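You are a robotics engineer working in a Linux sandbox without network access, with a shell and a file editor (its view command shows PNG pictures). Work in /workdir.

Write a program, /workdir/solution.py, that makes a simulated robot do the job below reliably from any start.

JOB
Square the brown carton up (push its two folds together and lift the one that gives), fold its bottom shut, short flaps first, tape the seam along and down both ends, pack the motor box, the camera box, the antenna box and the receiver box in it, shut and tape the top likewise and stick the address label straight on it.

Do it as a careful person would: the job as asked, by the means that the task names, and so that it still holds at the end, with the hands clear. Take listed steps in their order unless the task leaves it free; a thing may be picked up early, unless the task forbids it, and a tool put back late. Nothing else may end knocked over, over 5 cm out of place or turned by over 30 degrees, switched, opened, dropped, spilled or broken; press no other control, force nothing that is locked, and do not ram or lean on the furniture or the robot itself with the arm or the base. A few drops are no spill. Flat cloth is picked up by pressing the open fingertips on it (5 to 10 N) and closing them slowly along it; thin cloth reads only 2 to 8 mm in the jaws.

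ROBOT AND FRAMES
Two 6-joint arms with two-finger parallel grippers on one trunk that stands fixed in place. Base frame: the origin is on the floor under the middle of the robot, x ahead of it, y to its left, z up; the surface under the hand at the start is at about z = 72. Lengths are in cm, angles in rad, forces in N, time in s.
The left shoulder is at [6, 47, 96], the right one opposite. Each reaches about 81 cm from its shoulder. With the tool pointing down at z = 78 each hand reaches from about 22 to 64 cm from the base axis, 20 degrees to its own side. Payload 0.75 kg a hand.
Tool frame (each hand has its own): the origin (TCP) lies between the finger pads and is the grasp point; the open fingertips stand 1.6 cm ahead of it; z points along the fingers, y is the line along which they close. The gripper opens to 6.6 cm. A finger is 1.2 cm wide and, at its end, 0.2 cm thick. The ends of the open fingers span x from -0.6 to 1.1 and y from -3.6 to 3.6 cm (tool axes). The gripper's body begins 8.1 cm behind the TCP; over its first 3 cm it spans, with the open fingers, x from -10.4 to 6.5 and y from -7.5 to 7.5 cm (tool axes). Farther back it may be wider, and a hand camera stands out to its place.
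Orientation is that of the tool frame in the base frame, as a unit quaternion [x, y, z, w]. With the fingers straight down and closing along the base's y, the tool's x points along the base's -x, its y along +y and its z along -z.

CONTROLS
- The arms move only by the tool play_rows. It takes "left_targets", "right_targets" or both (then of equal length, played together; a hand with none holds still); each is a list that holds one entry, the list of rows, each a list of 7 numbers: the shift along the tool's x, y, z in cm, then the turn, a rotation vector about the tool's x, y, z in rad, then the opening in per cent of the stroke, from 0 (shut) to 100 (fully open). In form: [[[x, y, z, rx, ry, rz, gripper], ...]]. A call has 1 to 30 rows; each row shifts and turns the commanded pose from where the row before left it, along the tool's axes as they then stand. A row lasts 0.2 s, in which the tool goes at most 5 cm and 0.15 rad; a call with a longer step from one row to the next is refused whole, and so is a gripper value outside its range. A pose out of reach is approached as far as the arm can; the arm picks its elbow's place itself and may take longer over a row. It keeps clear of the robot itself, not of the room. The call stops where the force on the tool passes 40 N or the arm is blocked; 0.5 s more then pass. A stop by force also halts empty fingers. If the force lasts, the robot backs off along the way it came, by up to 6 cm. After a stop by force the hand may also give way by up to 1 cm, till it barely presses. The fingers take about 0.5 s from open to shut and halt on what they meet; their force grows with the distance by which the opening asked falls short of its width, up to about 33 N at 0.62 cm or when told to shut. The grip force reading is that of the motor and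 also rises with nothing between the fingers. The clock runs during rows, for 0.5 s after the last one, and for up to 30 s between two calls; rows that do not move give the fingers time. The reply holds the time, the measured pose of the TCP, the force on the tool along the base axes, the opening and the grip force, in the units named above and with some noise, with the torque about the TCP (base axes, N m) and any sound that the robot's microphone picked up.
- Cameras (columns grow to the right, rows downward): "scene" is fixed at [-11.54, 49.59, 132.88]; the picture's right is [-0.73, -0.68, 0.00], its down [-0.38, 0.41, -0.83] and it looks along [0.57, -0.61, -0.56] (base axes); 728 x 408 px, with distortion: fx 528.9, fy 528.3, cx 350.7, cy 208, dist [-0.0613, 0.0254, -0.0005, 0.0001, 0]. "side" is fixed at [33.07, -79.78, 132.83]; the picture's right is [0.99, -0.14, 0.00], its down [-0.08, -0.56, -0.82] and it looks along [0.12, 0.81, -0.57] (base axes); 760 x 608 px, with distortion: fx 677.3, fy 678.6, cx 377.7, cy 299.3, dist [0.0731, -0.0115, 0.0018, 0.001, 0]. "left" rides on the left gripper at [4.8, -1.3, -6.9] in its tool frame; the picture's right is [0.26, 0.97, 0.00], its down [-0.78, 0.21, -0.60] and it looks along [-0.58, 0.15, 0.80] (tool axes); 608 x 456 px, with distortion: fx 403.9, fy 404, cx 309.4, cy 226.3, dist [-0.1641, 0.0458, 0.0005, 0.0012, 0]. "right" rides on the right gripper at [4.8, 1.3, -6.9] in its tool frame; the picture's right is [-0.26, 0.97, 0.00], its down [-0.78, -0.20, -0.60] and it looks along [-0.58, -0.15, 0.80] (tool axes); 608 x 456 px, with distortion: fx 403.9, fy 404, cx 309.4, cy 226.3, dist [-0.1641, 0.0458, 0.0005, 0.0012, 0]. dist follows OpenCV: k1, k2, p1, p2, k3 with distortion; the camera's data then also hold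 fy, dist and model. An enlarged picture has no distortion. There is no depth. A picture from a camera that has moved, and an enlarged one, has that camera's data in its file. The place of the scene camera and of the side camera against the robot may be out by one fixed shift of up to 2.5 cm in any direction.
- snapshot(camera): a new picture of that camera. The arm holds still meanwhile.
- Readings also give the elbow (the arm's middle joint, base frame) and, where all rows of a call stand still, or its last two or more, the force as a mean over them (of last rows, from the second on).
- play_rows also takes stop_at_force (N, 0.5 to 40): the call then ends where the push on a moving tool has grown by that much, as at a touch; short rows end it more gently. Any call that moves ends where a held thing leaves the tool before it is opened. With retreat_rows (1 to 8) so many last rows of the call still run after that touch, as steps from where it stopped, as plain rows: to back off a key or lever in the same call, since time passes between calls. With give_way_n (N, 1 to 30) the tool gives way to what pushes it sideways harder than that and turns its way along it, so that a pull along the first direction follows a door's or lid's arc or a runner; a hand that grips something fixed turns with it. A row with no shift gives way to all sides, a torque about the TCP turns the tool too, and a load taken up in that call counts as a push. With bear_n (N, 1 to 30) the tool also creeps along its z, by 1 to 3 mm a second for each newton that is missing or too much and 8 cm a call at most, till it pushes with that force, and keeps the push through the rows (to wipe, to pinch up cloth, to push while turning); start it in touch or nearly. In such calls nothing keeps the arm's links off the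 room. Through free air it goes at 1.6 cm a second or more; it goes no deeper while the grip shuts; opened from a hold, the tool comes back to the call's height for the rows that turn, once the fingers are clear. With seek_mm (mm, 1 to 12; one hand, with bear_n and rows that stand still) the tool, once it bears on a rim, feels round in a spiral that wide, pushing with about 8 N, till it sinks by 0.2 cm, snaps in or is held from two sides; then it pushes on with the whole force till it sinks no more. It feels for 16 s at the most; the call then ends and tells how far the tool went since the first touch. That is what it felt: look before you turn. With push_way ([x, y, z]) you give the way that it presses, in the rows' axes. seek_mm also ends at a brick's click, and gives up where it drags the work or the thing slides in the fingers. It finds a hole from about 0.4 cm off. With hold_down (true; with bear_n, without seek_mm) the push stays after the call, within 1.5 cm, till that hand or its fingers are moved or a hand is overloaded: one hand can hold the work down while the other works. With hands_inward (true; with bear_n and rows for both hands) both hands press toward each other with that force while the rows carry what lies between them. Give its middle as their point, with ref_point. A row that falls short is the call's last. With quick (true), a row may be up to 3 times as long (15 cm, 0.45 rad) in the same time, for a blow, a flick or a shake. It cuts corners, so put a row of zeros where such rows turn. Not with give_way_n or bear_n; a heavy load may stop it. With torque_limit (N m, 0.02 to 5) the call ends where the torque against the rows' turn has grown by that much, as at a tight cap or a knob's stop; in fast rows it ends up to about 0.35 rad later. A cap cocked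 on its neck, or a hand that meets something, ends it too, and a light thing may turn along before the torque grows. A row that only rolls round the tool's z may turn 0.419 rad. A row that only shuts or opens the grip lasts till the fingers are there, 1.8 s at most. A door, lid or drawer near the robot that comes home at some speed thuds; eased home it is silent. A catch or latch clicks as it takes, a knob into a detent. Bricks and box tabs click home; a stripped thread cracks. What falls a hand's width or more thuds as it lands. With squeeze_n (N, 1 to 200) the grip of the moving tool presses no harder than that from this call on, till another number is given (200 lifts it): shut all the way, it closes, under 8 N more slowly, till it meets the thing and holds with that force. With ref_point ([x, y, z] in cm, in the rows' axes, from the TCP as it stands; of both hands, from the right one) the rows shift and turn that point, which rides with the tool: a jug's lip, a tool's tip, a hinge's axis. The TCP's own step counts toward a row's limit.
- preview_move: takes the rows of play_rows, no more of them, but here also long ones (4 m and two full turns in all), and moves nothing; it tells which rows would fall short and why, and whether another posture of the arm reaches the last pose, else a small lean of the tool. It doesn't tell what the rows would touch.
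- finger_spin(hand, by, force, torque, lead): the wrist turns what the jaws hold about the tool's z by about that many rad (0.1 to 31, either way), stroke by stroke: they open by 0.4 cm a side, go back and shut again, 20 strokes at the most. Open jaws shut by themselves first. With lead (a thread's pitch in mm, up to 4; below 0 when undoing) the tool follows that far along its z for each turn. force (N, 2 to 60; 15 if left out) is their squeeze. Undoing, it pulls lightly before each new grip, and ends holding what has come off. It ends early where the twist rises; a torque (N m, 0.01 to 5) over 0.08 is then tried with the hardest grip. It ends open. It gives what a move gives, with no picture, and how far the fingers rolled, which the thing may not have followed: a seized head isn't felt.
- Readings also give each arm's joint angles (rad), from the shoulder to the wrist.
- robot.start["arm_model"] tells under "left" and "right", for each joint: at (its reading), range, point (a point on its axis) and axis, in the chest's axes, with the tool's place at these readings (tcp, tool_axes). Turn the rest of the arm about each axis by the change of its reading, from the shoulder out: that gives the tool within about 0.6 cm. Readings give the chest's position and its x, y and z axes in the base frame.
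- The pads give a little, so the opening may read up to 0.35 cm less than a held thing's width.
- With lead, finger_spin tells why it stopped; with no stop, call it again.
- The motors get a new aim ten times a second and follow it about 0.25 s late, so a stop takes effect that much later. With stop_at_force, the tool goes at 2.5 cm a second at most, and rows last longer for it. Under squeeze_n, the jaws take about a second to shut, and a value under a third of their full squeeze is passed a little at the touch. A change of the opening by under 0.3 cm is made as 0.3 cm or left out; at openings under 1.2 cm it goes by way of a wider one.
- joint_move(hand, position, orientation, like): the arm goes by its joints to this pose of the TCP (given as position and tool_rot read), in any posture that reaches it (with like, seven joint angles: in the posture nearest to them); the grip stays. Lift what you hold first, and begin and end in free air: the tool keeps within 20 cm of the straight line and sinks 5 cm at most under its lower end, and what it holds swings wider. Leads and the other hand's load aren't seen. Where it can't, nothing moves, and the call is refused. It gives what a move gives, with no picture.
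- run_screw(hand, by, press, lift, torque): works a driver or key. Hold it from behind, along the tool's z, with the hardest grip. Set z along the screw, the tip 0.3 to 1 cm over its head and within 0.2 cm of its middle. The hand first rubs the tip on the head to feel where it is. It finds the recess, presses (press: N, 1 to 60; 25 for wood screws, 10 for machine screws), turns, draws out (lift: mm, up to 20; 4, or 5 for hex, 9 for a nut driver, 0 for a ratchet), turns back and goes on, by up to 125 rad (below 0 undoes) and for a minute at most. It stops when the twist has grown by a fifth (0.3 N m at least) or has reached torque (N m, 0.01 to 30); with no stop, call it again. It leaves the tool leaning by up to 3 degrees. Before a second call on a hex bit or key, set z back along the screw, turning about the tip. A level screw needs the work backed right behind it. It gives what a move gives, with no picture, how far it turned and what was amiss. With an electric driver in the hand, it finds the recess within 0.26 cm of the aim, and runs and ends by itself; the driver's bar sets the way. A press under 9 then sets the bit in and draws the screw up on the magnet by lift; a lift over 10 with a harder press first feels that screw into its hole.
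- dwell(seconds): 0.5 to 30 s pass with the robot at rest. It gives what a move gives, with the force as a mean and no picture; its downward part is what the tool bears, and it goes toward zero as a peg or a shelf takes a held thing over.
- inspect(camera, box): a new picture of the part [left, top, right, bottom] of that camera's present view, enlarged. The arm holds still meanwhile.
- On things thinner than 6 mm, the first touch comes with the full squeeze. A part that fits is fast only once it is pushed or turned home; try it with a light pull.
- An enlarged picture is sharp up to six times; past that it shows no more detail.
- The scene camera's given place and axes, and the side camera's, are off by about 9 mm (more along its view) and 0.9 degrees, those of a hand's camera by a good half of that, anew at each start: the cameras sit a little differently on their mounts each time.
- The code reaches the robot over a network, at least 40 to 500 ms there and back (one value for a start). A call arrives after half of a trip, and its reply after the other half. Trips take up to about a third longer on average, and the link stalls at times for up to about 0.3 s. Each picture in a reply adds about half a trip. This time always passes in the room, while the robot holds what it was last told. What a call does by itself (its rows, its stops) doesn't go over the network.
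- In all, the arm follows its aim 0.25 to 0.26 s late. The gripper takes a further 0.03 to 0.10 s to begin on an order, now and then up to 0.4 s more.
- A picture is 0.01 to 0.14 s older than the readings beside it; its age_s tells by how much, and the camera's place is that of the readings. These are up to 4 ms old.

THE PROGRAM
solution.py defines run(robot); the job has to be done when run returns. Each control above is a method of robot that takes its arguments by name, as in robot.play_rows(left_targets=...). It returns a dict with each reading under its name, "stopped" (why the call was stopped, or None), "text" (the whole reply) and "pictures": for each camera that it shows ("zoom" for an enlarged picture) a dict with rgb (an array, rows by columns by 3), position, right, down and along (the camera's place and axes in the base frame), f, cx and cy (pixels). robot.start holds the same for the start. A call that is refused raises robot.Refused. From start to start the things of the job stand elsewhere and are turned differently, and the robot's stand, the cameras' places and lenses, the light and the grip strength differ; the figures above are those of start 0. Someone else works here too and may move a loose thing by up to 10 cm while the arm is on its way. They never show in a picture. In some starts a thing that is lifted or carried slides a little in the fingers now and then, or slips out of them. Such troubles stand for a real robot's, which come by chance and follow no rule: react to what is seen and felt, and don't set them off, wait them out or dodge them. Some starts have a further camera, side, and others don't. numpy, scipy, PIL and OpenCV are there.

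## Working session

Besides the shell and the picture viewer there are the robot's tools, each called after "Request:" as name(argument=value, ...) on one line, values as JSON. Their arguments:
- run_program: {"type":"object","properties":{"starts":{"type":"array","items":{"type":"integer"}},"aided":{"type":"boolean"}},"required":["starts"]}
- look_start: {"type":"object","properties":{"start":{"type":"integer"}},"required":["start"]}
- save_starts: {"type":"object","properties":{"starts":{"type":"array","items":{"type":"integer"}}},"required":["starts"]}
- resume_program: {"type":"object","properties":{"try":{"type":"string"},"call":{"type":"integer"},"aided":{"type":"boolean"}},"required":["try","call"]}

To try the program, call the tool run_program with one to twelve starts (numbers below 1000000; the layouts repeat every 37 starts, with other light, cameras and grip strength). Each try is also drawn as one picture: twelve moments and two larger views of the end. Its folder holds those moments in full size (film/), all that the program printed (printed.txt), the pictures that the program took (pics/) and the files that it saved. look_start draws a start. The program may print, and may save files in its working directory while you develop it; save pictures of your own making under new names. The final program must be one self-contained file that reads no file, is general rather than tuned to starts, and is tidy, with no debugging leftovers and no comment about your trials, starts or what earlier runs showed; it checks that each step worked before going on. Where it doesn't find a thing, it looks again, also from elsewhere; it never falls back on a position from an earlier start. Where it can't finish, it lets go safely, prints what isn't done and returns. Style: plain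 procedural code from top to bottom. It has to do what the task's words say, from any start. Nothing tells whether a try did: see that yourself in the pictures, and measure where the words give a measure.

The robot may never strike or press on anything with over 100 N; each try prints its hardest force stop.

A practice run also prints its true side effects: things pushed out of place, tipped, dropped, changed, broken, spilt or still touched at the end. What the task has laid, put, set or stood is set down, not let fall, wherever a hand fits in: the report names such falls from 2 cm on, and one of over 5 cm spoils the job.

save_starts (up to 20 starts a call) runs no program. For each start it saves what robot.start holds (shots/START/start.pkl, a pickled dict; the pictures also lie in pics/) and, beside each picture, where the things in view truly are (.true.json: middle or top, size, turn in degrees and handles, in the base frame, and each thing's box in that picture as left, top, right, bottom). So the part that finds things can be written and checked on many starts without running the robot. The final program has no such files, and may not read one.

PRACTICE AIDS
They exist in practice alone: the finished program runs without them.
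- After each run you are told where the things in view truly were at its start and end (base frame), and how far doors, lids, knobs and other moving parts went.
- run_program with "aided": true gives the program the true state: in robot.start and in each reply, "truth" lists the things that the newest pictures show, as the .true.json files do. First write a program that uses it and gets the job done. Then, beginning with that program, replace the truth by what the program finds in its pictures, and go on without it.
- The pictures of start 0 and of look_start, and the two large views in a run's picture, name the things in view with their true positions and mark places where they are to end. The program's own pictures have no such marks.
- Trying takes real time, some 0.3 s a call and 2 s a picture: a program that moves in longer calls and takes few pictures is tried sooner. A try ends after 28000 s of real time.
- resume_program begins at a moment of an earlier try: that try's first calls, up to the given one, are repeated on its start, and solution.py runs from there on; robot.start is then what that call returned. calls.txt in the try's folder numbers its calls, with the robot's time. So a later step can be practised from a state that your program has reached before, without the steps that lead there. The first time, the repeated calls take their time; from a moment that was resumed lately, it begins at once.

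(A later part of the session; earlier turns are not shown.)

```bash
cd /workdir && ls . src dev && wc src/* dev/*.py && cat src/1_core.py
```

```text
.:
dev
pics
runs
shots
solution.py
src
start0
v

dev:
b
ba.py
ba2.py
ba3.py
base.py
camfit.py
design.py
e1.py
e10.py
e11.py
e12.py
e13.py
e14.py
e15.py
e16.py
e17.py
e18.py
e19.py
e2.py
e20.py
e21.py
e22.py
e23.py
e24.py
e25.py
e26.py
e27.py
e28.py
e29.py
e3.py
e30.py
e31.py
e32.py
e33.py
e34.py
e35.py
e36.py
e37.py
e4.py
e5.py
e6.py
e7.py
e8.py
e9.py
geo.py
harness.py
kp.py
lay.py
ld.py
lib0.py
lib1.py
m1.py
mk
mock.py
mont.py
plot.py
t1.py
t2.py
t3.py
t4.py
t5.py
views.py
vw.py

src:
1_core.py
2_sight.py
3_things.py
4_find.py
   479   2663  19279 src/1_core.py
   223   1397  11391 src/2_sight.py
   106    788   5310 src/3_things.py
    20    150   1144 src/4_find.py
    46    151   2012 dev/ba.py
    47    149   3202 dev/ba2.py
    19     58   1298 dev/ba3.py
     7     25    275 dev/base.py
    28     89   1591 dev/camfit.py
    64    227   4300 dev/design.py
    26     60   1513 dev/e1.py
    14     36    900 dev/e10.py
    16     45    937 dev/e11.py
     9     28    494 dev/e12.py
    21     70   1280 dev/e13.py
    23     77   1431 dev/e14.py
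     7     28    468 dev/e15.py
    12     36    765 dev/e16.py
    18     60   1048 dev/e17.py
    22     78   1304 dev/e18.py
    18     55    929 dev/e19.py
    20     48   1055 dev/e2.py
    30     87   1807 dev/e20.py
    23     73   1225 dev/e21.py
    31    123   2023 dev/e22.py
    20     60   1279 dev/e23.py
    17     44   1007 dev/e24.py
    20     55   1169 dev/e25.py
    20     75   1356 dev/e26.py
    12     51    850 dev/e27.py
    13     60   1119 dev/e28.py
    15     55    956 dev/e29.py
    14     36    657 dev/e3.py
    24     81   1679 dev/e30.py
    30    110   2012 dev/e31.py
    12     53    909 dev/e32.py
    20     85   1750 dev/e33.py
    20     88   1814 dev/e34.py
    23     79   1691 dev/e35.py
    11     43    802 dev/e36.py
    15     50   1159 dev/e37.py
    19     58   1111 dev/e4.py
    18     48   1118 dev/e5.py
    12     33    630 dev/e6.py
    18     47    893 dev/e7.py
    20     55    972 dev/e8.py
    17     48    671 dev/e9.py
    30    111   1510 dev/geo.py
    48    172   2891 dev/harness.py
    18     63    783 dev/kp.py
    26    100   1497 dev/lay.py
    12     41    514 dev/ld.py
   112    396   5728 dev/lib0.py
   292   1084  14987 dev/lib1.py
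     4      5     85 dev/m1.py
    32    125   1936 dev/mock.py
    17     53    727 dev/mont.py
    12     38    782 dev/plot.py
    11     61    599 dev/t1.py
    28     99   2045 dev/t2.py
    26     93   1645 dev/t3.py
    24     96   1267 dev/t4.py
    14     55   1060 dev/t5.py
     1    314   2351 dev/views.py
    23     98   1706 dev/vw.py
  2449  10919 134698 total
"""Put up a flat carton, tape its bottom, pack four boxes, tape its top and label it.

Lengths are in cm and forces in N. A hand's pose is (place of the fingertips, tool axes as columns).
On the carton, u runs along the seam toward the right hand and v across it, away from the robot.
"""
import itertools
import re

import cv2
import numpy as np
from scipy.optimize import least_squares, minimize
from scipy.spatial import cKDTree
from scipy.spatial.transform import Rotation

HANDS = ("left", "right")
OTHER = {"left": "right", "right": "left"}
SIDE = {"left": -1.0, "right": 1.0}
X, Y, Z = np.eye(3)
NONE = np.zeros(3)

TABLE = 72.0
DECK, DECK_FRONT = 83.3, 20.0
OPEN, TIP = 6.6, 1.6
UPPER_ARM, FOREARM, HAND_LENGTH, KINK = 30.58, 30.0, 21.58, 0.1962
LOWEST = np.array([-3.054, -1.815, 0.035, -3.054, -1.833, -3.054])
HIGHEST = np.array([3.054, 1.222, 3.107, 3.054, 2.199, 3.054])
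STIFFNESS = np.array([66, 250, 290, 25, 100, 5]) * 100.0
FRICTION = np.array([0.0015, 0.0115, 0.0095, 0.004, 0.005, 0.003])
FLANGE = np.array([[0.0, 0, 1], [0, 1, 0], [-1, 0, 0]])
REST = np.array([0.25, -0.35, 1.9, 0.0, 1.3, 0.25])

LINK = {}    # the robot and its last reply
ARM = {}     # for each hand: its aim, its calibration and what it holds
WORLD = {}   # for each thing: the blocks (middle, axes, half sizes) that the arms keep clear of
JOB = {}     # where the things were last seen and how far the work has got


class Trouble(Exception):
    """A step did not go as planned."""


# ---------------------------------------------------------------- geometry

def vec(*values):
    return np.array(values, float)


def unit(v):
    return v / np.linalg.norm(v)


def norm(v):
    return float(np.linalg.norm(v))


def sin(degrees):
    return np.sin(np.radians(degrees))


def cos(degrees):
    return np.cos(np.radians(degrees))


def heading(degrees):
    return vec(cos(degrees), sin(degrees), 0)


def bearing(v):
    return float(np.degrees(np.arctan2(v[1], v[0])))


def wrap(degrees, period=360):
    return (degrees + period / 2) % period - period / 2


def turn(axis, degrees):
    return cv2.Rodrigues(unit(axis) * np.radians(degrees))[0]


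def turn_of(axes):
    return Rotation.from_matrix(axes).as_rotvec()


def frame(along, closing):
    """Tool axes with the fingers pointing `along` and closing about the way of `closing`."""
    z = unit(along)
    y = unit(closing - z * (closing @ z))
    return np.column_stack([np.cross(y, z), y, z])


def block(middle, axes, size):
    return np.asarray(middle, float), axes, np.asarray(size, float) / 2


def corners(part):
    middle, axes, half = part
    return middle + (np.array(list(itertools.product((-1, 1), repeat=3))) * half) @ axes.T


def skin(low, high, step=1.3):
    """Points on the faces of an upright block."""
    lines = [np.linspace(a, b, int((b - a) / step) + 2) for a, b in zip(low, high)]
    points = np.stack(np.meshgrid(*lines), -1).reshape(-1, 3)
    return points[(np.isclose(points, low) | np.isclose(points, high)).any(1)]


def distance(points, part):
    middle, axes, half = part
    beyond = np.abs((points - middle) @ axes) - half
    return np.linalg.norm(np.maximum(beyond, 0), axis=-1) + np.minimum(beyond.max(-1), 0)


# ---------------------------------------------------------------- the arms

def shoulder(hand):
    return vec(6, -47 * SIDE[hand], 96)


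def about(axis, angle):
    return cv2.Rodrigues(axis * angle)[0]


def chain(hand, q):
    """The fingertips, the tool's axes, and a point and the axis of each joint."""
    s, base = SIDE[hand], shoulder(hand)
    waist = about(Z, s * q[0])
    elbow = base + waist @ about(Y, q[1] + KINK) @ Z * UPPER_ARM
    forearm = waist @ about(Y, q[1] + q[2] - np.pi / 2)
    wrist = elbow + FOREARM * forearm[:, 0]
    rolled = forearm @ about(X, s * q[3])
    flange = rolled @ about(Y, q[4]) @ about(X, s * q[5])
    points = np.array([base, base, elbow, wrist, wrist, wrist])
    axes = np.array([s * Z, waist[:, 1], waist[:, 1], s * forearm[:, 0], rolled[:, 1], s * flange[:, 0]])
    return wrist + HAND_LENGTH * flange[:, 0], flange @ FLANGE, points, axes


def forward(hand, q):
    return chain(hand, q)[:2]


def levers(hand, q, point=NONE):
    """How a point of the tool moves and how the tool turns with each joint."""
    tip, tool, points, axes = chain(hand, q)
    return np.cross(axes, tip + tool @ point - points).T, axes.T


def inverse(hand, tip, tool, near=None):
    """Joint angles for a pose, or None where it lies out of reach or past a joint's limit."""
    s = SIDE[hand]
    wrist = tip - HAND_LENGTH * tool[:, 2] - shoulder(hand)
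    reach, radius = norm(wrist), np.hypot(wrist[0], wrist[1])
    if not 10 < reach < UPPER_ARM + FOREARM - 0.4:
        return None
    waist = np.arctan2(wrist[1], wrist[0])
    lift = np.arctan2(radius, wrist[2]) - np.arccos((UPPER_ARM**2 + reach**2 - FOREARM**2) / (2 * UPPER_ARM * reach))
    dip = np.arctan2(UPPER_ARM * np.cos(lift) - wrist[2], radius - UPPER_ARM * np.sin(lift))
    m = (about(Z, waist) @ about(Y, dip)).T @ tool @ FLANGE.T
    q = vec(s * waist, lift - KINK, dip - lift + KINK + np.pi / 2, s * np.arctan2(m[1, 0], -m[2, 0]),
            np.arccos(np.clip(m[0, 0], -1, 1)), s * np.arctan2(m[0, 1], m[0, 2]))
    jumps = near is not None and np.abs(q - near).max() > 1.2
    return None if jumps or (q < LOWEST + 0.05).any() or (q > HIGHEST - 0.05).any() else q


def ease(hand, q):
    """How far a posture stays from the limits of reach, of the joints and of a straight wrist."""
    stretch = UPPER_ARM + FOREARM - norm(chain(hand, q)[2][3] - shoulder(hand))
    return min((q - LOWEST).min(), (HIGHEST - q).min(), q[4] - 0.1, stretch / 10)


def read_pose(hand):
    reply = LINK["reply"]
    tool = Rotation.from_quat(reply[hand + "_tool_rot"]).as_matrix()
    return np.array(reply[hand + "_position"]) + TIP * tool[:, 2], tool


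def read_joints(hand):
    return np.array(LINK["reply"][hand + "_joint angles"])[[0, 1, 3, 4, 5, 6]]


def joints(hand):
    return read_joints(hand) + ARM[hand]["offset"]


def pose(hand):
    return forward(hand, joints(hand))


def aim(hand):
    return forward(hand, ARM[hand]["q"])


def width(hand):
    return LINK["reply"][hand + "_width"]


def lag(hand):
    return ARM[hand]["q"] - joints(hand)


def connect(robot):
    LINK.update(robot=robot, reply=robot.start, heard=[])
    for hand in HANDS:
        ARM[hand] = dict(offset=np.zeros(6), mount=np.zeros(6), bias=np.zeros(6), friction=FRICTION.copy(), trails=[],
                         opening=min(width(hand), OPEN), load=None, point=NONE)
        anchor(hand)


def anchor(hand):
    """After a stop the robot takes the measured pose for its aim; follow suit."""
    ARM[hand].update(sent=read_pose(hand), q=joints(hand), way=np.zeros(6), trim=np.zeros(6), push=NONE)


# ---------------------------------------------------------------- keeping clear

def hand_shape(hand, opening):
    """The convex parts of a hand as points in the tool's axes, from the fingertips."""
    fingers = [np.array([(x * min(0.55 + 0.33 * d, 2.9), s * (opening / 2 + y), -d)
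                         for d in np.arange(0, 9.4, 0.77) for x in (-1, 0, 1) for y in (0.05 * d, min(0.2 + 0.4 * d, 2.55))])
               for s in (-1, 1)]
    lens = 1.3 * SIDE[hand]
    return fingers + [skin((-2, -7.5, -11.9), (2, 7.5, -9.3), 1.6), skin((3.5, lens - 1.2, -10.6), (6.5, lens + 1.2, -8.9)),
                      skin((-12, -2.3, -15.6), (-6.5, 2.3, -10.9), 1.9), skin((-4.3, -3, -23), (2, 3, -11), 2.5)]


SHAPES = {}
LIMB = skin((-2.5, -2.8, -3), (2.5, 2.8, 30), 3)


def body(hand, q, opening):
    """The convex parts of an arm, with what it holds, as points in the base frame."""
    key = hand, round(opening * 4) / 4
    if key not in SHAPES:
        SHAPES[key] = hand_shape(*key)
    tip, tool, points, axes = chain(hand, q)
    load = ARM[hand]["load"]
    parts = [tip + part @ tool.T for part in SHAPES[key]] + [points[2] + LIMB @ frame(points[3] - points[2], axes[1]).T]
    return parts if load is None else parts + [tip + load @ tool.T]


def room(hand, q, opening, but=()):
    """The least distance from an arm to the table, the robot's deck and the things not named in `but`."""
    points = np.vstack(body(hand, q, opening))
    least = 99.0 if "table" in but else points[:, 2].min() - TABLE
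    if "deck" not in but:
        least = min(least, distance(points, block((DECK_FRONT - 25, 0, DECK - 10), np.eye(3), (50, 130, 20))).min())
    for name, parts in WORLD.items():
        if name not in but:
            for part in parts:
                least = min(least, distance(points, part).min())
    return least


def apart(qs, openings):
    left, right = (np.vstack(body(hand, qs[hand], openings[hand])) for hand in HANDS)
    return min(cKDTree(left).query(right, distance_upper_bound=9)[0].min(), 9)


def between(hand, q0, q1, step=4.4, swing=0.13):
    """Postures on the way from q0 to q1, with no more than one row between any two."""
    count = 1
    while True:
        qs = [q0 + (q1 - q0) * k / count for k in range(count + 1)]
        poses = [forward(hand, q) for q in qs]
        worst = max(max(norm(a[0] - b[0]) / step, norm(a[1] - b[1]) / 1.414 / swing) for a, b in zip(poses, poses[1:]))
        if worst <= 1:
            return qs[1:]
        count = int(count * worst) + 1


def detours(hand, q):
    """Postures that lie above a posture, or back from it."""
    tip, tool = forward(hand, q)
    home = unit((shoulder(hand) - tip) * (1, 1, 0))
    shifts = [7 * Z, 5 * Z - 6 * tool[:, 2], 14 * Z, 12 * Z + 10 * home, 22 * Z + 8 * home]
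    found = [inverse(hand, tip + shift, tool, q) for shift in shifts]
    return [q] + [other for other in found if other is not None]


def route(hand, goal, opening, around=None):
    """A free way from the present aim to a posture; `around` is where the other arm stands, if it counts."""
    start, other = ARM[hand]["q"], OTHER[hand]
    wide = max(opening, ARM[hand]["opening"])

    def clearance(q):
        gap = 9 if around is None else apart({hand: q, other: around[0]}, {hand: wide, other: around[1]})
        return min(room(hand, q, wide), gap - 1)

    ends = [(forward(hand, q)[0], clearance(q) - 0.4) for q in (start, goal)]
    legs = {}

    def free(q):
        tip = forward(hand, q)[0]
        return clearance(q) >= min([2.2] + [gap + 0.2 * norm(tip - place) for place, gap in ends])

    def leg(a, b):
        key = a.tobytes(), b.tobytes()
        if key not in legs:
            qs = between(hand, a, b) if norm(a - b) > 1e-6 else []
            legs[key] = qs if all(free(q) for q in qs[1::2] + qs[::2]) else None
        return legs[key]

    ways = []
    for a, b in itertools.product(detours(hand, start), detours(hand, goal)):
        high = (a + b) / 2 - vec(0, 0.45, 0.1, 0, 0, 0)
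        ways += [[start, a, b, goal], [start, a, high, b, goal], [start, a, REST, b, goal]]
    for way in sorted(ways, key=lambda way: sum(norm((a - b) * (1, 1, 1, 0.4, 0.4, 0.2)) for a, b in zip(way, way[1:]))):
        if all(leg(a, b) is not None for a, b in zip(way, way[1:])):
            return [q for a, b in zip(way, way[1:]) for q in leg(a, b)] or [goal]
    return None


# ---------------------------------------------------------------- moving

def row(hand, q, opening, push):
    """The next row of play_rows, led ahead by the joints' friction and by the force that is wanted."""
    arm = ARM[hand]
    arm["way"] = np.clip(arm["way"] + (q - arm["q"]) / 0.002, -1, 1)
    lead = arm["bias"] + arm["trim"] + arm["friction"] * arm["way"] + levers(hand, q, arm["point"])[0].T @ push / STIFFNESS
    tip, tool = forward(hand, q - arm["offset"] + lead)
    was_tip, was_tool = arm["sent"]
    shift = was_tool.T @ (tip - TIP * tool[:, 2] - was_tip + TIP * was_tool[:, 2])
    swing = turn_of(was_tool.T @ tool)
    share = min(1, 4.95 / max(norm(shift), 1e-6), 0.149 / max(norm(swing), 1e-6))
    tool = was_tool @ cv2.Rodrigues(share * swing)[0]
    tip = was_tip - TIP * was_tool[:, 2] + was_tool @ shift * share + TIP * tool[:, 2]
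    arm.update(q=q, opening=opening, push=push, sent=(tip, tool))
    return [float(x) for x in (*share * shift, *share * swing, np.clip(opening / OPEN, 0, 1) * 100)]


def play(tracks):
    """Play lists of (joint angles, opening, force) for one or both hands."""
    count = max(len(track) for track in tracks.values())
    tracks = {hand: tracks.get(hand) or [(ARM[hand]["q"], ARM[hand]["opening"], ARM[hand]["push"])] for hand in HANDS}
    done = repeats = 0
    while done < count:
        steps = range(done, min(done + 30, count))
        rows = {hand + "_targets": [[row(hand, *track[min(k, len(track) - 1)]) for k in steps]] for hand, track in tracks.items()}
        reply = LINK["reply"] = LINK["robot"].play_rows(**rows)
        LINK["heard"] += [line for line in reply["text"].split("\n") if line.startswith("heard")]
        short = [hand for hand in HANDS if any(key.startswith(hand + " hand out of reach") for key in reply)]
        for hand in HANDS if reply["stopped"] else short:
            anchor(hand)
        if short:
            raise Trouble(f"the {short[0]} hand fell short of its way")
        if not reply["stopped"]:
            done += len(steps)
            continue
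        carrying = any(ARM[hand]["load"] is not None and hand in reply["stopped"] for hand in HANDS)
        at = re.search(r"row (\d+)", reply["stopped"])
        repeats += 1
        if "held thing" not in reply["stopped"] or carrying or not at or repeats > 5:
            raise Trouble(reply["stopped"])
        done += int(at[1]) - 1


def straight(hand, q, targets, counts):
    """Rows along straight lines through targets (tip, tool, opening, force), or None where one is out of reach."""
    track = []
    for (tip0, tool0, _, push0), (tip1, tool1, opening, push1), count in zip(targets, targets[1:], counts):
        swing = turn_of(tool0.T @ tool1)
        for k in np.arange(1, count + 1) / count:
            q = inverse(hand, tip0 + (tip1 - tip0) * k, tool0 @ cv2.Rodrigues(swing * k)[0], q)
            if q is None:
                return None
            track.append((q, opening, push0 + (push1 - push0) * k))
    return track


def at(tip=None, tool=None, opening=None, push=None):
    """A target; what is left out stays as it is."""
    return tip, tool, opening, push


def move(*stages, speed=3.0, swing=0.11):
    """Go straight through stages, each a target for one or both hands, at so many cm and rad a row."""
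    hands = [hand for hand in HANDS if any(hand in stage for stage in stages)]
    targets = {hand: [(*aim(hand), ARM[hand]["opening"], ARM[hand]["push"])] for hand in hands}
    counts = []
    for stage in stages:
        most = 0
        for hand in hands:
            old = targets[hand][-1]
            new = tuple(was if wanted is None else wanted for was, wanted in zip(old, stage.get(hand, at())))
            targets[hand].append(new)
            most = max(most, norm(new[0] - old[0]) / speed, norm(turn_of(old[1].T @ new[1])) / swing, norm(new[3] - old[3]) / 3)
        counts.append(int(most) + 1)
    tracks = {hand: straight(hand, ARM[hand]["q"], targets[hand], counts) for hand in hands}
    if any(track is None for track in tracks.values()):
        raise Trouble("a straight move leaves the arm's reach")
    play(tracks)


def go(hand, *target, speed=3.0, swing=0.11, **named):
    move({hand: at(*target, **named)}, speed=speed, swing=swing)


def shift(hand, by, **named):
    go(hand, aim(hand)[0] + by, **named)


def grip(hand, opening, rows=3):
    move(*[{hand: at(opening=opening)}] * rows)


def learn(hand):
    """Update the model of how far each joint trails its command, from a move in free air."""
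    arm = ARM[hand]
    trail = lag(hand) + arm["bias"] + arm["friction"] * arm["way"]
    arm["trails"] = arm["trails"][-39:] + [(arm["way"].copy(), trail)]
    ways, trails = (np.array(column) for column in zip(*arm["trails"]))
    for j in range(6):
        good = (np.abs(ways[:, j]) > 0.99) & (np.abs(trails[:, j]) < 0.06)
        terms = np.vstack([np.column_stack([np.ones(good.sum()), ways[good, j]]), 0.8 * np.eye(2)])
        bias, friction = np.linalg.lstsq(terms, np.r_[trails[good, j], 0, 0.8 * FRICTION[j]], rcond=None)[0]
        arm["bias"][j], arm["friction"][j] = bias, max(friction, 0.4 * FRICTION[j])


def travel(goals):
    """Bring hands through free air to postures; goals maps a hand to (joint angles, opening)."""
    if any(q is None for q, _ in goals.values()):
        raise Trouble("a pose is out of reach")
    now = {hand: (ARM[hand]["q"], ARM[hand]["opening"]) for hand in HANDS}
    plans = []
    if len(goals) == 2:
        ways = {hand: route(hand, *goals[hand]) for hand in HANDS}
        if all(ways.values()):
            need = min([3.5] + [apart(*({hand: end[hand][i] for hand in HANDS} for i in (0, 1))) - 0.5 for end in (now, goals)])
            openings = {hand: goals[hand][1] for hand in HANDS}
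            steps = range(max(len(way) for way in ways.values()))
            if all(apart({hand: way[min(k, len(way) - 1)] for hand, way in ways.items()}, openings) >= need for k in steps):
                plans = [ways]
    for order in itertools.permutations(goals):
        if not plans:
            places = dict(now)
            for hand in order:
                plans.append({hand: route(hand, *goals[hand], places[OTHER[hand]])})
                places[hand] = goals[hand]
            plans = plans if all(way for plan in plans for way in plan.values()) else []
    if not plans:
        raise Trouble("no free way for the arms")
    for ways in plans:
        tracks = {}
        for hand, way in ways.items():
            ARM[hand]["trim"] = np.zeros(6)
            before = way[-2] if len(way) > 1 else ARM[hand]["q"]
            tracks[hand] = [(q, goals[hand][1], NONE) for q in way[:-1] + [0.3 * before + 0.7 * way[-1], way[-1]]]
        play(tracks)
        for hand in ways:
            if norm(pose(hand)[0] - aim(hand)[0]) > 4:
                anchor(hand)
                raise Trouble(f"the {hand} hand did not get where it was sent")
            if ARM[hand]["load"] is None:
                learn(hand)


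def reach(targets):
    """Travel to targets (tip, tool, opening)."""
    travel({hand: (inverse(hand, tip, tool), ARM[hand]["opening"] if opening is None else opening)
            for hand, (tip, tool, opening, _) in targets.items()})


def settle(*hands, within=0.2):
    """In free air, trim the commands till the hands stand where they are meant to."""
    for _ in range(3):
        tracks = {}
        for hand in hands:
            arm, error = ARM[hand], lag(hand)
            reaches = levers(hand, arm["q"], arm["point"])[0]
            if norm(reaches @ error) > within or np.abs(error).max() > 0.025:
                matters = (np.linalg.norm(reaches, axis=0) * np.abs(error) > within / 3) | (np.abs(error) > 0.012)
                arm["trim"] = np.clip(arm["trim"] + 0.85 * error * matters, -0.07, 0.07)
                back = matters & (error * arm["way"] < 0)
                arm["way"] = np.where(back, 0.6 * np.sign(error), arm["way"])
                tracks[hand] = [(arm["q"], arm["opening"], arm["push"])]
        if not tracks:
            return
        play(tracks)
```

```bash
cd /workdir && cat src/2_sight.py src/3_things.py src/4_find.py
```

```text
# ---------------------------------------------------------------- pictures

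LENS = {hand: vec(4.76, 1.26 * SIDE[hand], -8.52) for hand in HANDS}
GAZE = {hand: unit(vec(-0.58, -0.15 * SIDE[hand], 0.8)) for hand in HANDS}


def picture(hand):
    """A picture of a hand's camera without distortion, with the readings that belong to it."""
    shot = LINK["robot"].snapshot(camera=hand)["pictures"][hand]
    lens = np.array([[shot["f"], 0, shot["cx"]], [0, shot.get("fy", shot["f"]), shot["cy"]], [0, 0, 1]])
    rgb = cv2.undistort(shot["rgb"], lens, np.asarray(shot.get("dist", np.zeros(5)), float))
    axes = Rotation.from_matrix(np.column_stack([shot["right"], shot["down"], shot["along"]])).as_matrix()
    view = dict(hand=hand, rgb=rgb, lens=lens, read=(read_joints(hand), np.asarray(shot["position"], float), axes),
                arms={arm: (read_joints(arm), width(arm)) for arm in HANDS})
    place(view, ARM[hand]["offset"], ARM[hand]["mount"])
    hide_arms(view, 14 if "white" in ARM[hand] else 30)
    return view


def hide_arms(view, margin):
    parts = [body(hand, q + ARM[hand]["offset"], opening) for hand, (q, opening) in view["arms"].items()]
    own = HANDS.index(view["hand"])
    view["hidden"] = cover(view, parts[own][:2] + parts[own][7:], margin) | cover(view, parts[1 - own], margin // 2)


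def place(view, offset, mount):
    """Work out where the camera truly was, given the joints' offsets and the error of its mount."""
    q, eye, axes = view["read"]
    read_tip, read_tool = forward(view["hand"], q)
    tip, tool = forward(view["hand"], q + offset)
    view["eye"] = tip + tool @ (read_tool.T @ (eye - read_tip) + mount[:3])
    view["axes"] = tool @ read_tool.T @ axes @ cv2.Rodrigues(mount[3:])[0]


def project(view, points):
    seen = (points - view["eye"]) @ view["axes"]
    return (seen / np.maximum(seen[..., 2:], 0.5)) @ view["lens"][:2].T


def rays(view, pixels):
    return np.column_stack([pixels, np.ones(len(pixels))]) @ np.linalg.inv(view["lens"]).T @ view["axes"].T


def cover(view, shapes, margin=0, scale=1.0):
    """A mask of the pixels that convex sets of points cover."""
    mask = np.zeros([round(side * scale) for side in view["rgb"].shape[:2]], np.uint8)
    for points in shapes:
        points = points[(points - view["eye"]) @ view["axes"][:, 2] > 0.5]
        if len(points) > 2:
            pixels = np.clip((project(view, points) + 0.5) * scale - 0.5, -4000, 4000)
            cv2.fillConvexPoly(mask, cv2.convexHull(np.round(pixels * 8).astype(np.int32)), 1, shift=3)
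    return cv2.dilate(mask, np.ones((2 * margin + 1,) * 2, np.uint8)) > 0 if margin else mask > 0


# ---------------------------------------------------------------- calibration

def landmarks(view):
    grey = cv2.resize(cv2.cvtColor(view["rgb"], cv2.COLOR_RGB2GRAY), None, fx=2, fy=2, interpolation=cv2.INTER_CUBIC)
    mask = cv2.resize((~view["hidden"]).astype(np.uint8), grey.shape[::-1], interpolation=cv2.INTER_NEAREST)
    marks, looks = cv2.SIFT_create(1500, contrastThreshold=0.02).detectAndCompute(grey, mask)
    if len(marks) < 2:
        return np.zeros((0, 3)), None
    pixels = (np.array([mark.pt for mark in marks]) - 0.75) / 2
    return rays(view, pixels) @ view["axes"], looks


def crossing(eyes0, rays0, eyes1, rays1):
    """Where pairs of rays come nearest, and by what angle they miss each other."""
    rays0, rays1 = (r / np.linalg.norm(r, axis=1, keepdims=True) for r in (rays0, rays1))
    base, normal = eyes1 - eyes0, np.cross(rays0, rays1)
    square = (normal**2).sum(1) + 1e-9
    depth = (np.cross(base, rays1) * normal).sum(1) / square
    spread = np.sqrt((np.cross(base, rays0)**2).sum(1) + (np.cross(base, rays1)**2).sum(1))
    return eyes0 + rays0 * depth[:, None], (base * normal).sum(1) / spread


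def pair_landmarks(views):
    """Rows of (first view, second view, ray in the first, ray in the second) for landmarks seen twice."""
    marks, pairs = [landmarks(view) for view in views], []
    for i, j in itertools.combinations(range(len(views)), 2):
        if marks[i][1] is None or marks[j][1] is None or norm(views[i]["eye"] - views[j]["eye"]) < 3:
            continue
        alike = np.array([(a.queryIdx, a.trainIdx) for a, b in cv2.BFMatcher().knnMatch(marks[i][1], marks[j][1], k=2)
                          if a.distance < 0.72 * b.distance], int).reshape(-1, 2)
        first, second = marks[i][0][alike[:, 0]], marks[j][0][alike[:, 1]]
        points, miss = crossing(views[i]["eye"], first @ views[i]["axes"].T, views[j]["eye"], second @ views[j]["axes"].T)
        likely = (np.abs(miss) < 0.14) & (np.abs(points[:, 2] - TABLE - 10) < 35) & (points[:, 0] > 10)
        if likely.sum() >= 10:
            first, second = first[likely], second[likely]
            fits = cv2.findEssentialMat(first[:, :2], second[:, :2], np.eye(3), cv2.RANSAC, 0.999, 0.003)[1]
            if fits is not None and fits.sum() >= 10:
                kept = np.flatnonzero(fits)
                pairs += [(i, j, *first[k], *second[k]) for k in kept[::1 + len(kept) // 120]]
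    return np.array(pairs).reshape(-1, 8)


def calibrate(views):
    """Find the joints' offsets and the cameras' mount errors that make all views agree.

    Returns the landmarks' places, or None where the pictures do not settle it.
    """
    pairs = pair_landmarks(views)
    if len(pairs) < 150:
        return None
    i, j = pairs[:, :2].astype(int).T
    usual = np.tile(np.r_[np.radians([0.7, 0.7, 0.9, 2.5, 2.5, 2.5]), [0.5] * 3, [0.009] * 3], 2)

    def cross(x):
        for view in views:
            errors = (x * usual).reshape(2, 2, 6)[HANDS.index(view["hand"])]
            place(view, *errors)
        eyes, axes = (np.array([view[key] for view in views]) for key in ("eye", "axes"))
        return crossing(eyes[i], np.einsum("nij,nj->ni", axes[i], pairs[:, 2:5]), eyes[j], np.einsum("nij,nj->ni", axes[j], pairs[:, 5:]))

    x = np.zeros(24)
    for noise in (0.05, 0.02, 0.008, 0.004, 0.002, 0.0015):
        def misfit(x):
            miss = cross(x)[1] / noise
            return np.r_[np.sign(miss) * np.sqrt(np.log1p(miss**2)), x]
        x = least_squares(misfit, x, method="lm", max_nfev=150).x
    points, miss = cross(x)
    good = np.abs(miss) < 0.003
    if good.mean() < 0.6:
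        return None
    for hand, (offset, mount) in zip(HANDS, (x * usual).reshape(2, 2, 6)):
        ARM[hand]["q"] = ARM[hand]["q"] + offset - ARM[hand]["offset"]
        ARM[hand].update(offset=offset, mount=mount)
    for view in views:
        hide_arms(view, 14)
    for hand in HANDS:
        shades = np.vstack([shade(view)[~view["hidden"][::2, ::2]] for view in views if view["hand"] == hand])
        ARM[hand]["white"] = np.median(shades[(shades[:, 2] > 70) & (np.hypot(*shades.T[:2]) < 0.25)], axis=0)
    return points[good]


# ---------------------------------------------------------------- matching shapes to colours

# hue, its spread either way (degrees) and the least strength, in the plane of log(red/green) and log(blue/green)
COLOURS = dict(brown=(-57, 19, 0.23), orange=(-57, 22, 0.3), red=(-4, 20, 0.17), yellow=(-81, 12, 0.42),
               green=(-147, 26, 0.13), blue=(130, 30, 0.28))


def shade(view):
    """A half-size picture of log(red/green), log(blue/green) and brightness."""
    red, green, blue = cv2.split(cv2.resize(view["rgb"].astype(np.float32), None, fx=0.5, fy=0.5, interpolation=cv2.INTER_AREA) + 5)
    return np.dstack([np.log(red / green), np.log(blue / green), (red + green + blue) / 3])


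def tint(view, colour):
    """From -1 to 1, how much each pixel of the half-size picture has a colour; 0 where an arm hides it."""
    if colour not in view:
        white = ARM[view["hand"]]["white"]
        a, b, light = np.moveaxis(shade(view) - white * (1, 1, 0), -1, 0)
        strength = np.hypot(a, b)
        if colour in COLOURS:
            hue, spread, least = COLOURS[colour]
            off = np.abs(wrap(np.degrees(np.arctan2(b, a)) - hue))
            likeness = np.minimum.reduce([(spread - off) / 5, (strength / least - 1) * 3, (light - 16) / 5])
        elif colour == "white":
            likeness = np.minimum((light / white[2] - 0.85) * 5, (0.19 - strength) * 15)
        else:
            likeness = np.minimum((0.68 - light / white[2]) * 8, (0.4 - strength) * 10)
        view[colour] = (np.clip(likeness, -1, 1) * ~view["hidden"][::2, ::2]).astype(np.float32)
    return view[colour]


def agreement(views, layers):
    """The sum of the tints under coloured shapes, listed from front to back, and the number of pixels that show."""
    total = count = 0
    for view in views:
        free = ~view["hidden"][::2, ::2]
        for colour, shapes in layers:
            mask = cover(view, shapes, scale=0.5) & free
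            total, count, free = total + tint(view, colour)[mask].sum(), count + np.count_nonzero(mask), free & ~mask
    return total, count


def fit(views, model, guess, steps, bonus=0.0):
    """The values for which a model's shapes best cover their colours, and their mean tint there.

    The bonus makes up for print and glare, which leave parts of a thing without its colour.
    """
    guess, steps = np.array(guess, float), np.array(steps, float)
    views = [view for view in views if agreement([view], model(*guess))[1] > 40]

    def misfit(x):
        total, count = agreement(views, model(*(guess + x * steps)))
        return -total - bonus * count

    x = np.zeros(len(guess))
    for size in (1, -0.6, 0.25):
        simplex = x + np.vstack([0 * x, size * np.eye(len(x))])
        x = minimize(misfit, x, method="Nelder-Mead", options=dict(initial_simplex=simplex, xatol=0.04, fatol=np.inf, maxfev=250)).x
    total, count = agreement(views, model(*(guess + x * steps)))
    return guess + x * steps, total / (count + 100)


def spot(views, height, patches, middle, radius, yaws):
    """Search the plane at a height for a pattern of coloured rectangles (colour, x, y, length, width, weight).

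    Returns x, y and yaw of the best place within a radius of the middle.
    """
    cell, rim = 0.5, int(max(np.hypot(abs(x) + length / 2, abs(y) + wide / 2) for _, x, y, length, wide, _ in patches) * 2) + 1
    line = np.arange(-int(radius / cell) - rim, int(radius / cell) + rim + 1) * cell
    ground = np.stack(np.meshgrid(middle[0] + line, middle[1] + line, [height], indexing="ij"), -1)[:, :, 0]
    pixels = [((project(view, ground) - 0.5) / 2).astype(np.float32) for view in views]
    maps = {}
    for colour in {patch[0] for patch in patches}:
        layers = [cv2.remap(tint(view, colour), where, None, cv2.INTER_LINEAR) for view, where in zip(views, pixels)]
        maps[colour] = sum(layers) / (sum(np.abs(layer) for layer in layers) + 0.5)
    near = np.stack(np.meshgrid(*[np.arange(-rim, rim + 1) * cell] * 2, indexing="ij"), -1)
    outside = np.hypot(*np.meshgrid(line, line)) > radius
    found = []
    for yaw in yaws:
        local, score = near @ turn(Z, yaw)[:2, :2], 0
        for colour, x, y, length, wide, weight in patches:
            inside = (np.abs(local - (x, y)) < (length / 2, wide / 2)).all(-1).astype(np.float32)
            score = score + weight * cv2.filter2D(maps[colour], -1, inside / inside.sum())
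        i, j = np.unravel_index(np.argmax(score - 99 * outside), outside.shape)
        found.append((score[i, j], *ground[i, j, :2], yaw))
    return np.array(max(found)[1:])




# ---------------------------------------------------------------- the things

BOXES = {"motor box": ("blue", (5.2, 5.2, 4.0)), "camera box": ("yellow", (5.6, 4.4, 3.6)),
         "antenna box": ("green", (9.2, 3.8, 2.8)), "receiver box": ("red", (6.6, 4.4, 2.4))}
LENGTH, BREADTH, HEIGHT, CARD = 22.74, 15.66, 10.1, 0.36
SHORT_FLAP, LONG_FLAP = 6.84, 7.6
LABEL_HEIGHT = 79.5
CIRCLE = np.array([heading(angle) for angle in range(0, 360, 20)])


def placed(x, y, z, yaw, parts):
    """Blocks given as (middle, size) in a thing's own axes, put in the base frame."""
    axes = turn(Z, yaw)
    return [block(vec(x, y, z) + axes @ middle, axes, size) for middle, size in parts]


def find_box(name, views, floor, middle, radius):
    """Look for a box that stands on a floor; returns x, y and yaw, or None."""
    colour, size = BOXES[name]

    def parts(x, y, yaw):
        return placed(x, y, floor, yaw, [(Z * size[2] / 2, size)])

    guess = spot(views, floor + size[2] - 0.5, [(colour, 0, 0, *size[:2], 1), (colour, 0, 0, size[0] + 5, size[1] + 5, -1)],
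                 middle, radius, range(0, 180, 10))
    found, quality = fit(views, lambda *x: [(colour, [corners(part) for part in parts(*x)])], guess, (0.6, 0.6, 10), 0.6)
    if quality < -0.35:
        return None
    WORLD[name], JOB[name] = parts(*found), (*found, floor)
    return found


def find_flat_carton(views, middle, radius):
    """Look for the flat carton; returns x, y and yaw of its middle, or None."""
    def parts(x, y, yaw):
        return placed(x, y, TABLE, yaw, [((0, 0, 0.6), (37.4, HEIGHT, 1.1)), ((-3.7, 0, 0.2), (30, HEIGHT + 2 * SHORT_FLAP, 0.4)),
                                         ((-7.5, 0, 0.2), (21.6, HEIGHT + 2 * LONG_FLAP, 0.4)),
                                         ((7.5, 0, 1.1), (21.6, HEIGHT + 2 * LONG_FLAP, 0.4))])

    guess = spot(views, TABLE + 0.7, [("brown", 0, 0, 37, 25, 1), ("brown", 0, 0, 43, 31, -0.5)], middle, radius, range(-150, -29, 5))
    found, quality = fit(views, lambda *x: [("brown", [corners(part) for part in parts(*x)])], guess, (1, 1, 3))
    if quality < 0.7:
        return None
    WORLD["carton"] = parts(*found)
    return found


def find_label(views, middle, radius):
    """Look for the label on its feeder; returns x and y of its middle and the yaw toward the feeder, or None."""
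    def parts(x, y, yaw):
        return placed(x, y, LABEL_HEIGHT, yaw, [((0, 0, 0), (9, 6, 0.05)), ((4.15, 0, -3.75), (10.9, 11.7, 7.5))])

    patches = [("white", 1.5, 0, 6, 6, 1.5), ("dark", 7.2, 0, 5, 11.5, 1), ("dark", 2, 4.5, 6, 2.6, 0.5), ("dark", 2, -4.5, 6, 2.6, 0.5)]
    guess = spot(views, LABEL_HEIGHT, patches, middle, radius, range(-50, 51, 5))
    found, quality = fit(views, lambda *x: [(colour, [corners(part)]) for colour, part in zip(("white", "dark"), parts(*x))],
                         guess, (0.6, 0.6, 4))
    if quality < 0.45:
        return None
    WORLD["label"], WORLD["feeder"] = parts(*found)[:1], placed(*found[:2], LABEL_HEIGHT, found[2], [((3.8, 0, -3.75), (12, 11.8, 7.5))])
    JOB["label"] = found
    return found


def gun_layers(origin, axes):
    """The tape gun's coloured parts, seen from the side of its red hub; its x runs from the handle to the roller."""
    def drum(radius, low, high):
        return origin + np.vstack([vec(3.85, 1, z) + radius * CIRCLE for z in (low, high)]) @ axes.T

    handle = corners(block(origin + axes @ vec(-8.55, -1.6, 0), axes, (12.6, 2.1, 3.4)))
    return [("red", [drum(3.55, 2.4, 2.5), handle]), ("orange", [drum(5.4, -2.4, 2.4)])]


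def find_gun(views, middle, radius):
    """Look for the tape gun on the table; returns x, y and yaw, or None."""
    patches = [("red", 3.85, 1, 5, 5, 1), ("red", -8.5, -1.6, 12, 2, 1), ("orange", 3.85, 1, 11, 11, 1.5), ("red", -8.5, -1.6, 14, 7, -1)]
    guess = spot(views, TABLE + 5, patches, middle, radius, range(-60, 61, 5))
    found, quality = fit(views, lambda x, y, yaw: gun_layers(vec(x, y, TABLE + 2.9), turn(Z, yaw)), guess, (0.6, 0.6, 3), 0.2)
    if quality < 0.4:
        return None
    WORLD["gun"] = placed(*found[:2], TABLE + 2.9, found[2], [((-8.5, -1.6, 0), (12.8, 2.2, 3.6)), ((3.85, 1, 0), (10.7, 7, 5.8)),
                                                             ((3.85, 1, 0), (7, 10.7, 5.8)), ((11, -3, 0), (9.5, 6.5, 5.8))])
    JOB["gun"] = found
    return found


def find_leaflet(points):
    """The tall leaflet at the back, as a block behind the leaning plane that holds the most landmarks."""
    points = points[(points[:, 0] > 55) & (np.abs(points[:, 1] + 15) < 45) & (points[:, 2] > TABLE + 2)]
    planes = []
    for yaw in range(-40, 41, 2):
        axes = turn(Z, yaw) @ turn(Y, 20)
        depths = points @ axes[:, 0]
        planes += [(np.sum(np.abs(depths - depth) < 0.6), yaw, depth) for depth in depths[::10]]
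    count, yaw, depth = max(planes, default=(0, 0, 0))
    if count < 40:
        return block((80, -15, TABLE), np.eye(3), (36, 70, 56))
    axes = turn(Z, yaw) @ turn(Y, 20)
    local = points @ axes
    low, high = np.percentile(local[np.abs(local[:, 0] - depth) < 0.6, 1], (1, 99))
    foot = (TABLE - depth * axes[2, 0]) / axes[2, 2]
    wide = max(high - low + 5, 2 * 42 - (high - low) - 3)
    return block(axes @ vec(depth + 10, (low + high) / 2, foot + 12), axes, (20, wide, 33))


# ---------------------------------------------------------------- the first look round

SURVEY = {
    "left": [(0.78, 0.15, 1.3, 0.42, 1.1, 1.03), (0.77, 0.53, 0.82, 0.11, 1.68, 0.44), (0.65, 0.6, 1.08, 0.06, 1.23, -0.9),
             (0.86, 0.19, 1.18, -0.58, 1.79, -1.64), (0.99, 0.34, 1.65, -1.13, 1.08, -0.97), (0.91, 0.19, 1.77, -0.53, 0.74, -0.89),
             (-0.03, 0.02, 1.83, 0.98, 1.67, 0.28), (-0.45, 0.14, 2.23, 1.61, 1.62, 0.32)],
    "right": [(0.82, 0.2, 1.48, -0.1, 1.56, 1.27), (0.21, 0.03, 1.75, 0.89, 1.37, 1.0), (-0.14, 0.06, 1.6, 1.15, 1.26, 1.27),
              (-0.36, 0.51, 1.62, 1.42, 1.83, 0.97), (-0.44, 0.07, 1.52, 0.26, 2.0, -0.37), (0.16, 0.02, 2.07, 0.86, 1.04, -0.89),
              (0.74, 0.12, 1.47, -0.1, 1.21, -0.61), (0.64, 0.59, 0.84, 0.22, 1.54, -0.29)]}


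def survey():
    WORLD["unseen"] = [block((50, 0, TABLE), np.eye(3), (80, 200, 22)), block((80, 0, TABLE), np.eye(3), (36, 200, 56))]
    views = []
    for postures in zip(*SURVEY.values()):
        travel({hand: (np.array(q), OPEN) for hand, q in zip(HANDS, postures)})
        views += [picture(hand) for hand in HANDS]
    return views
```

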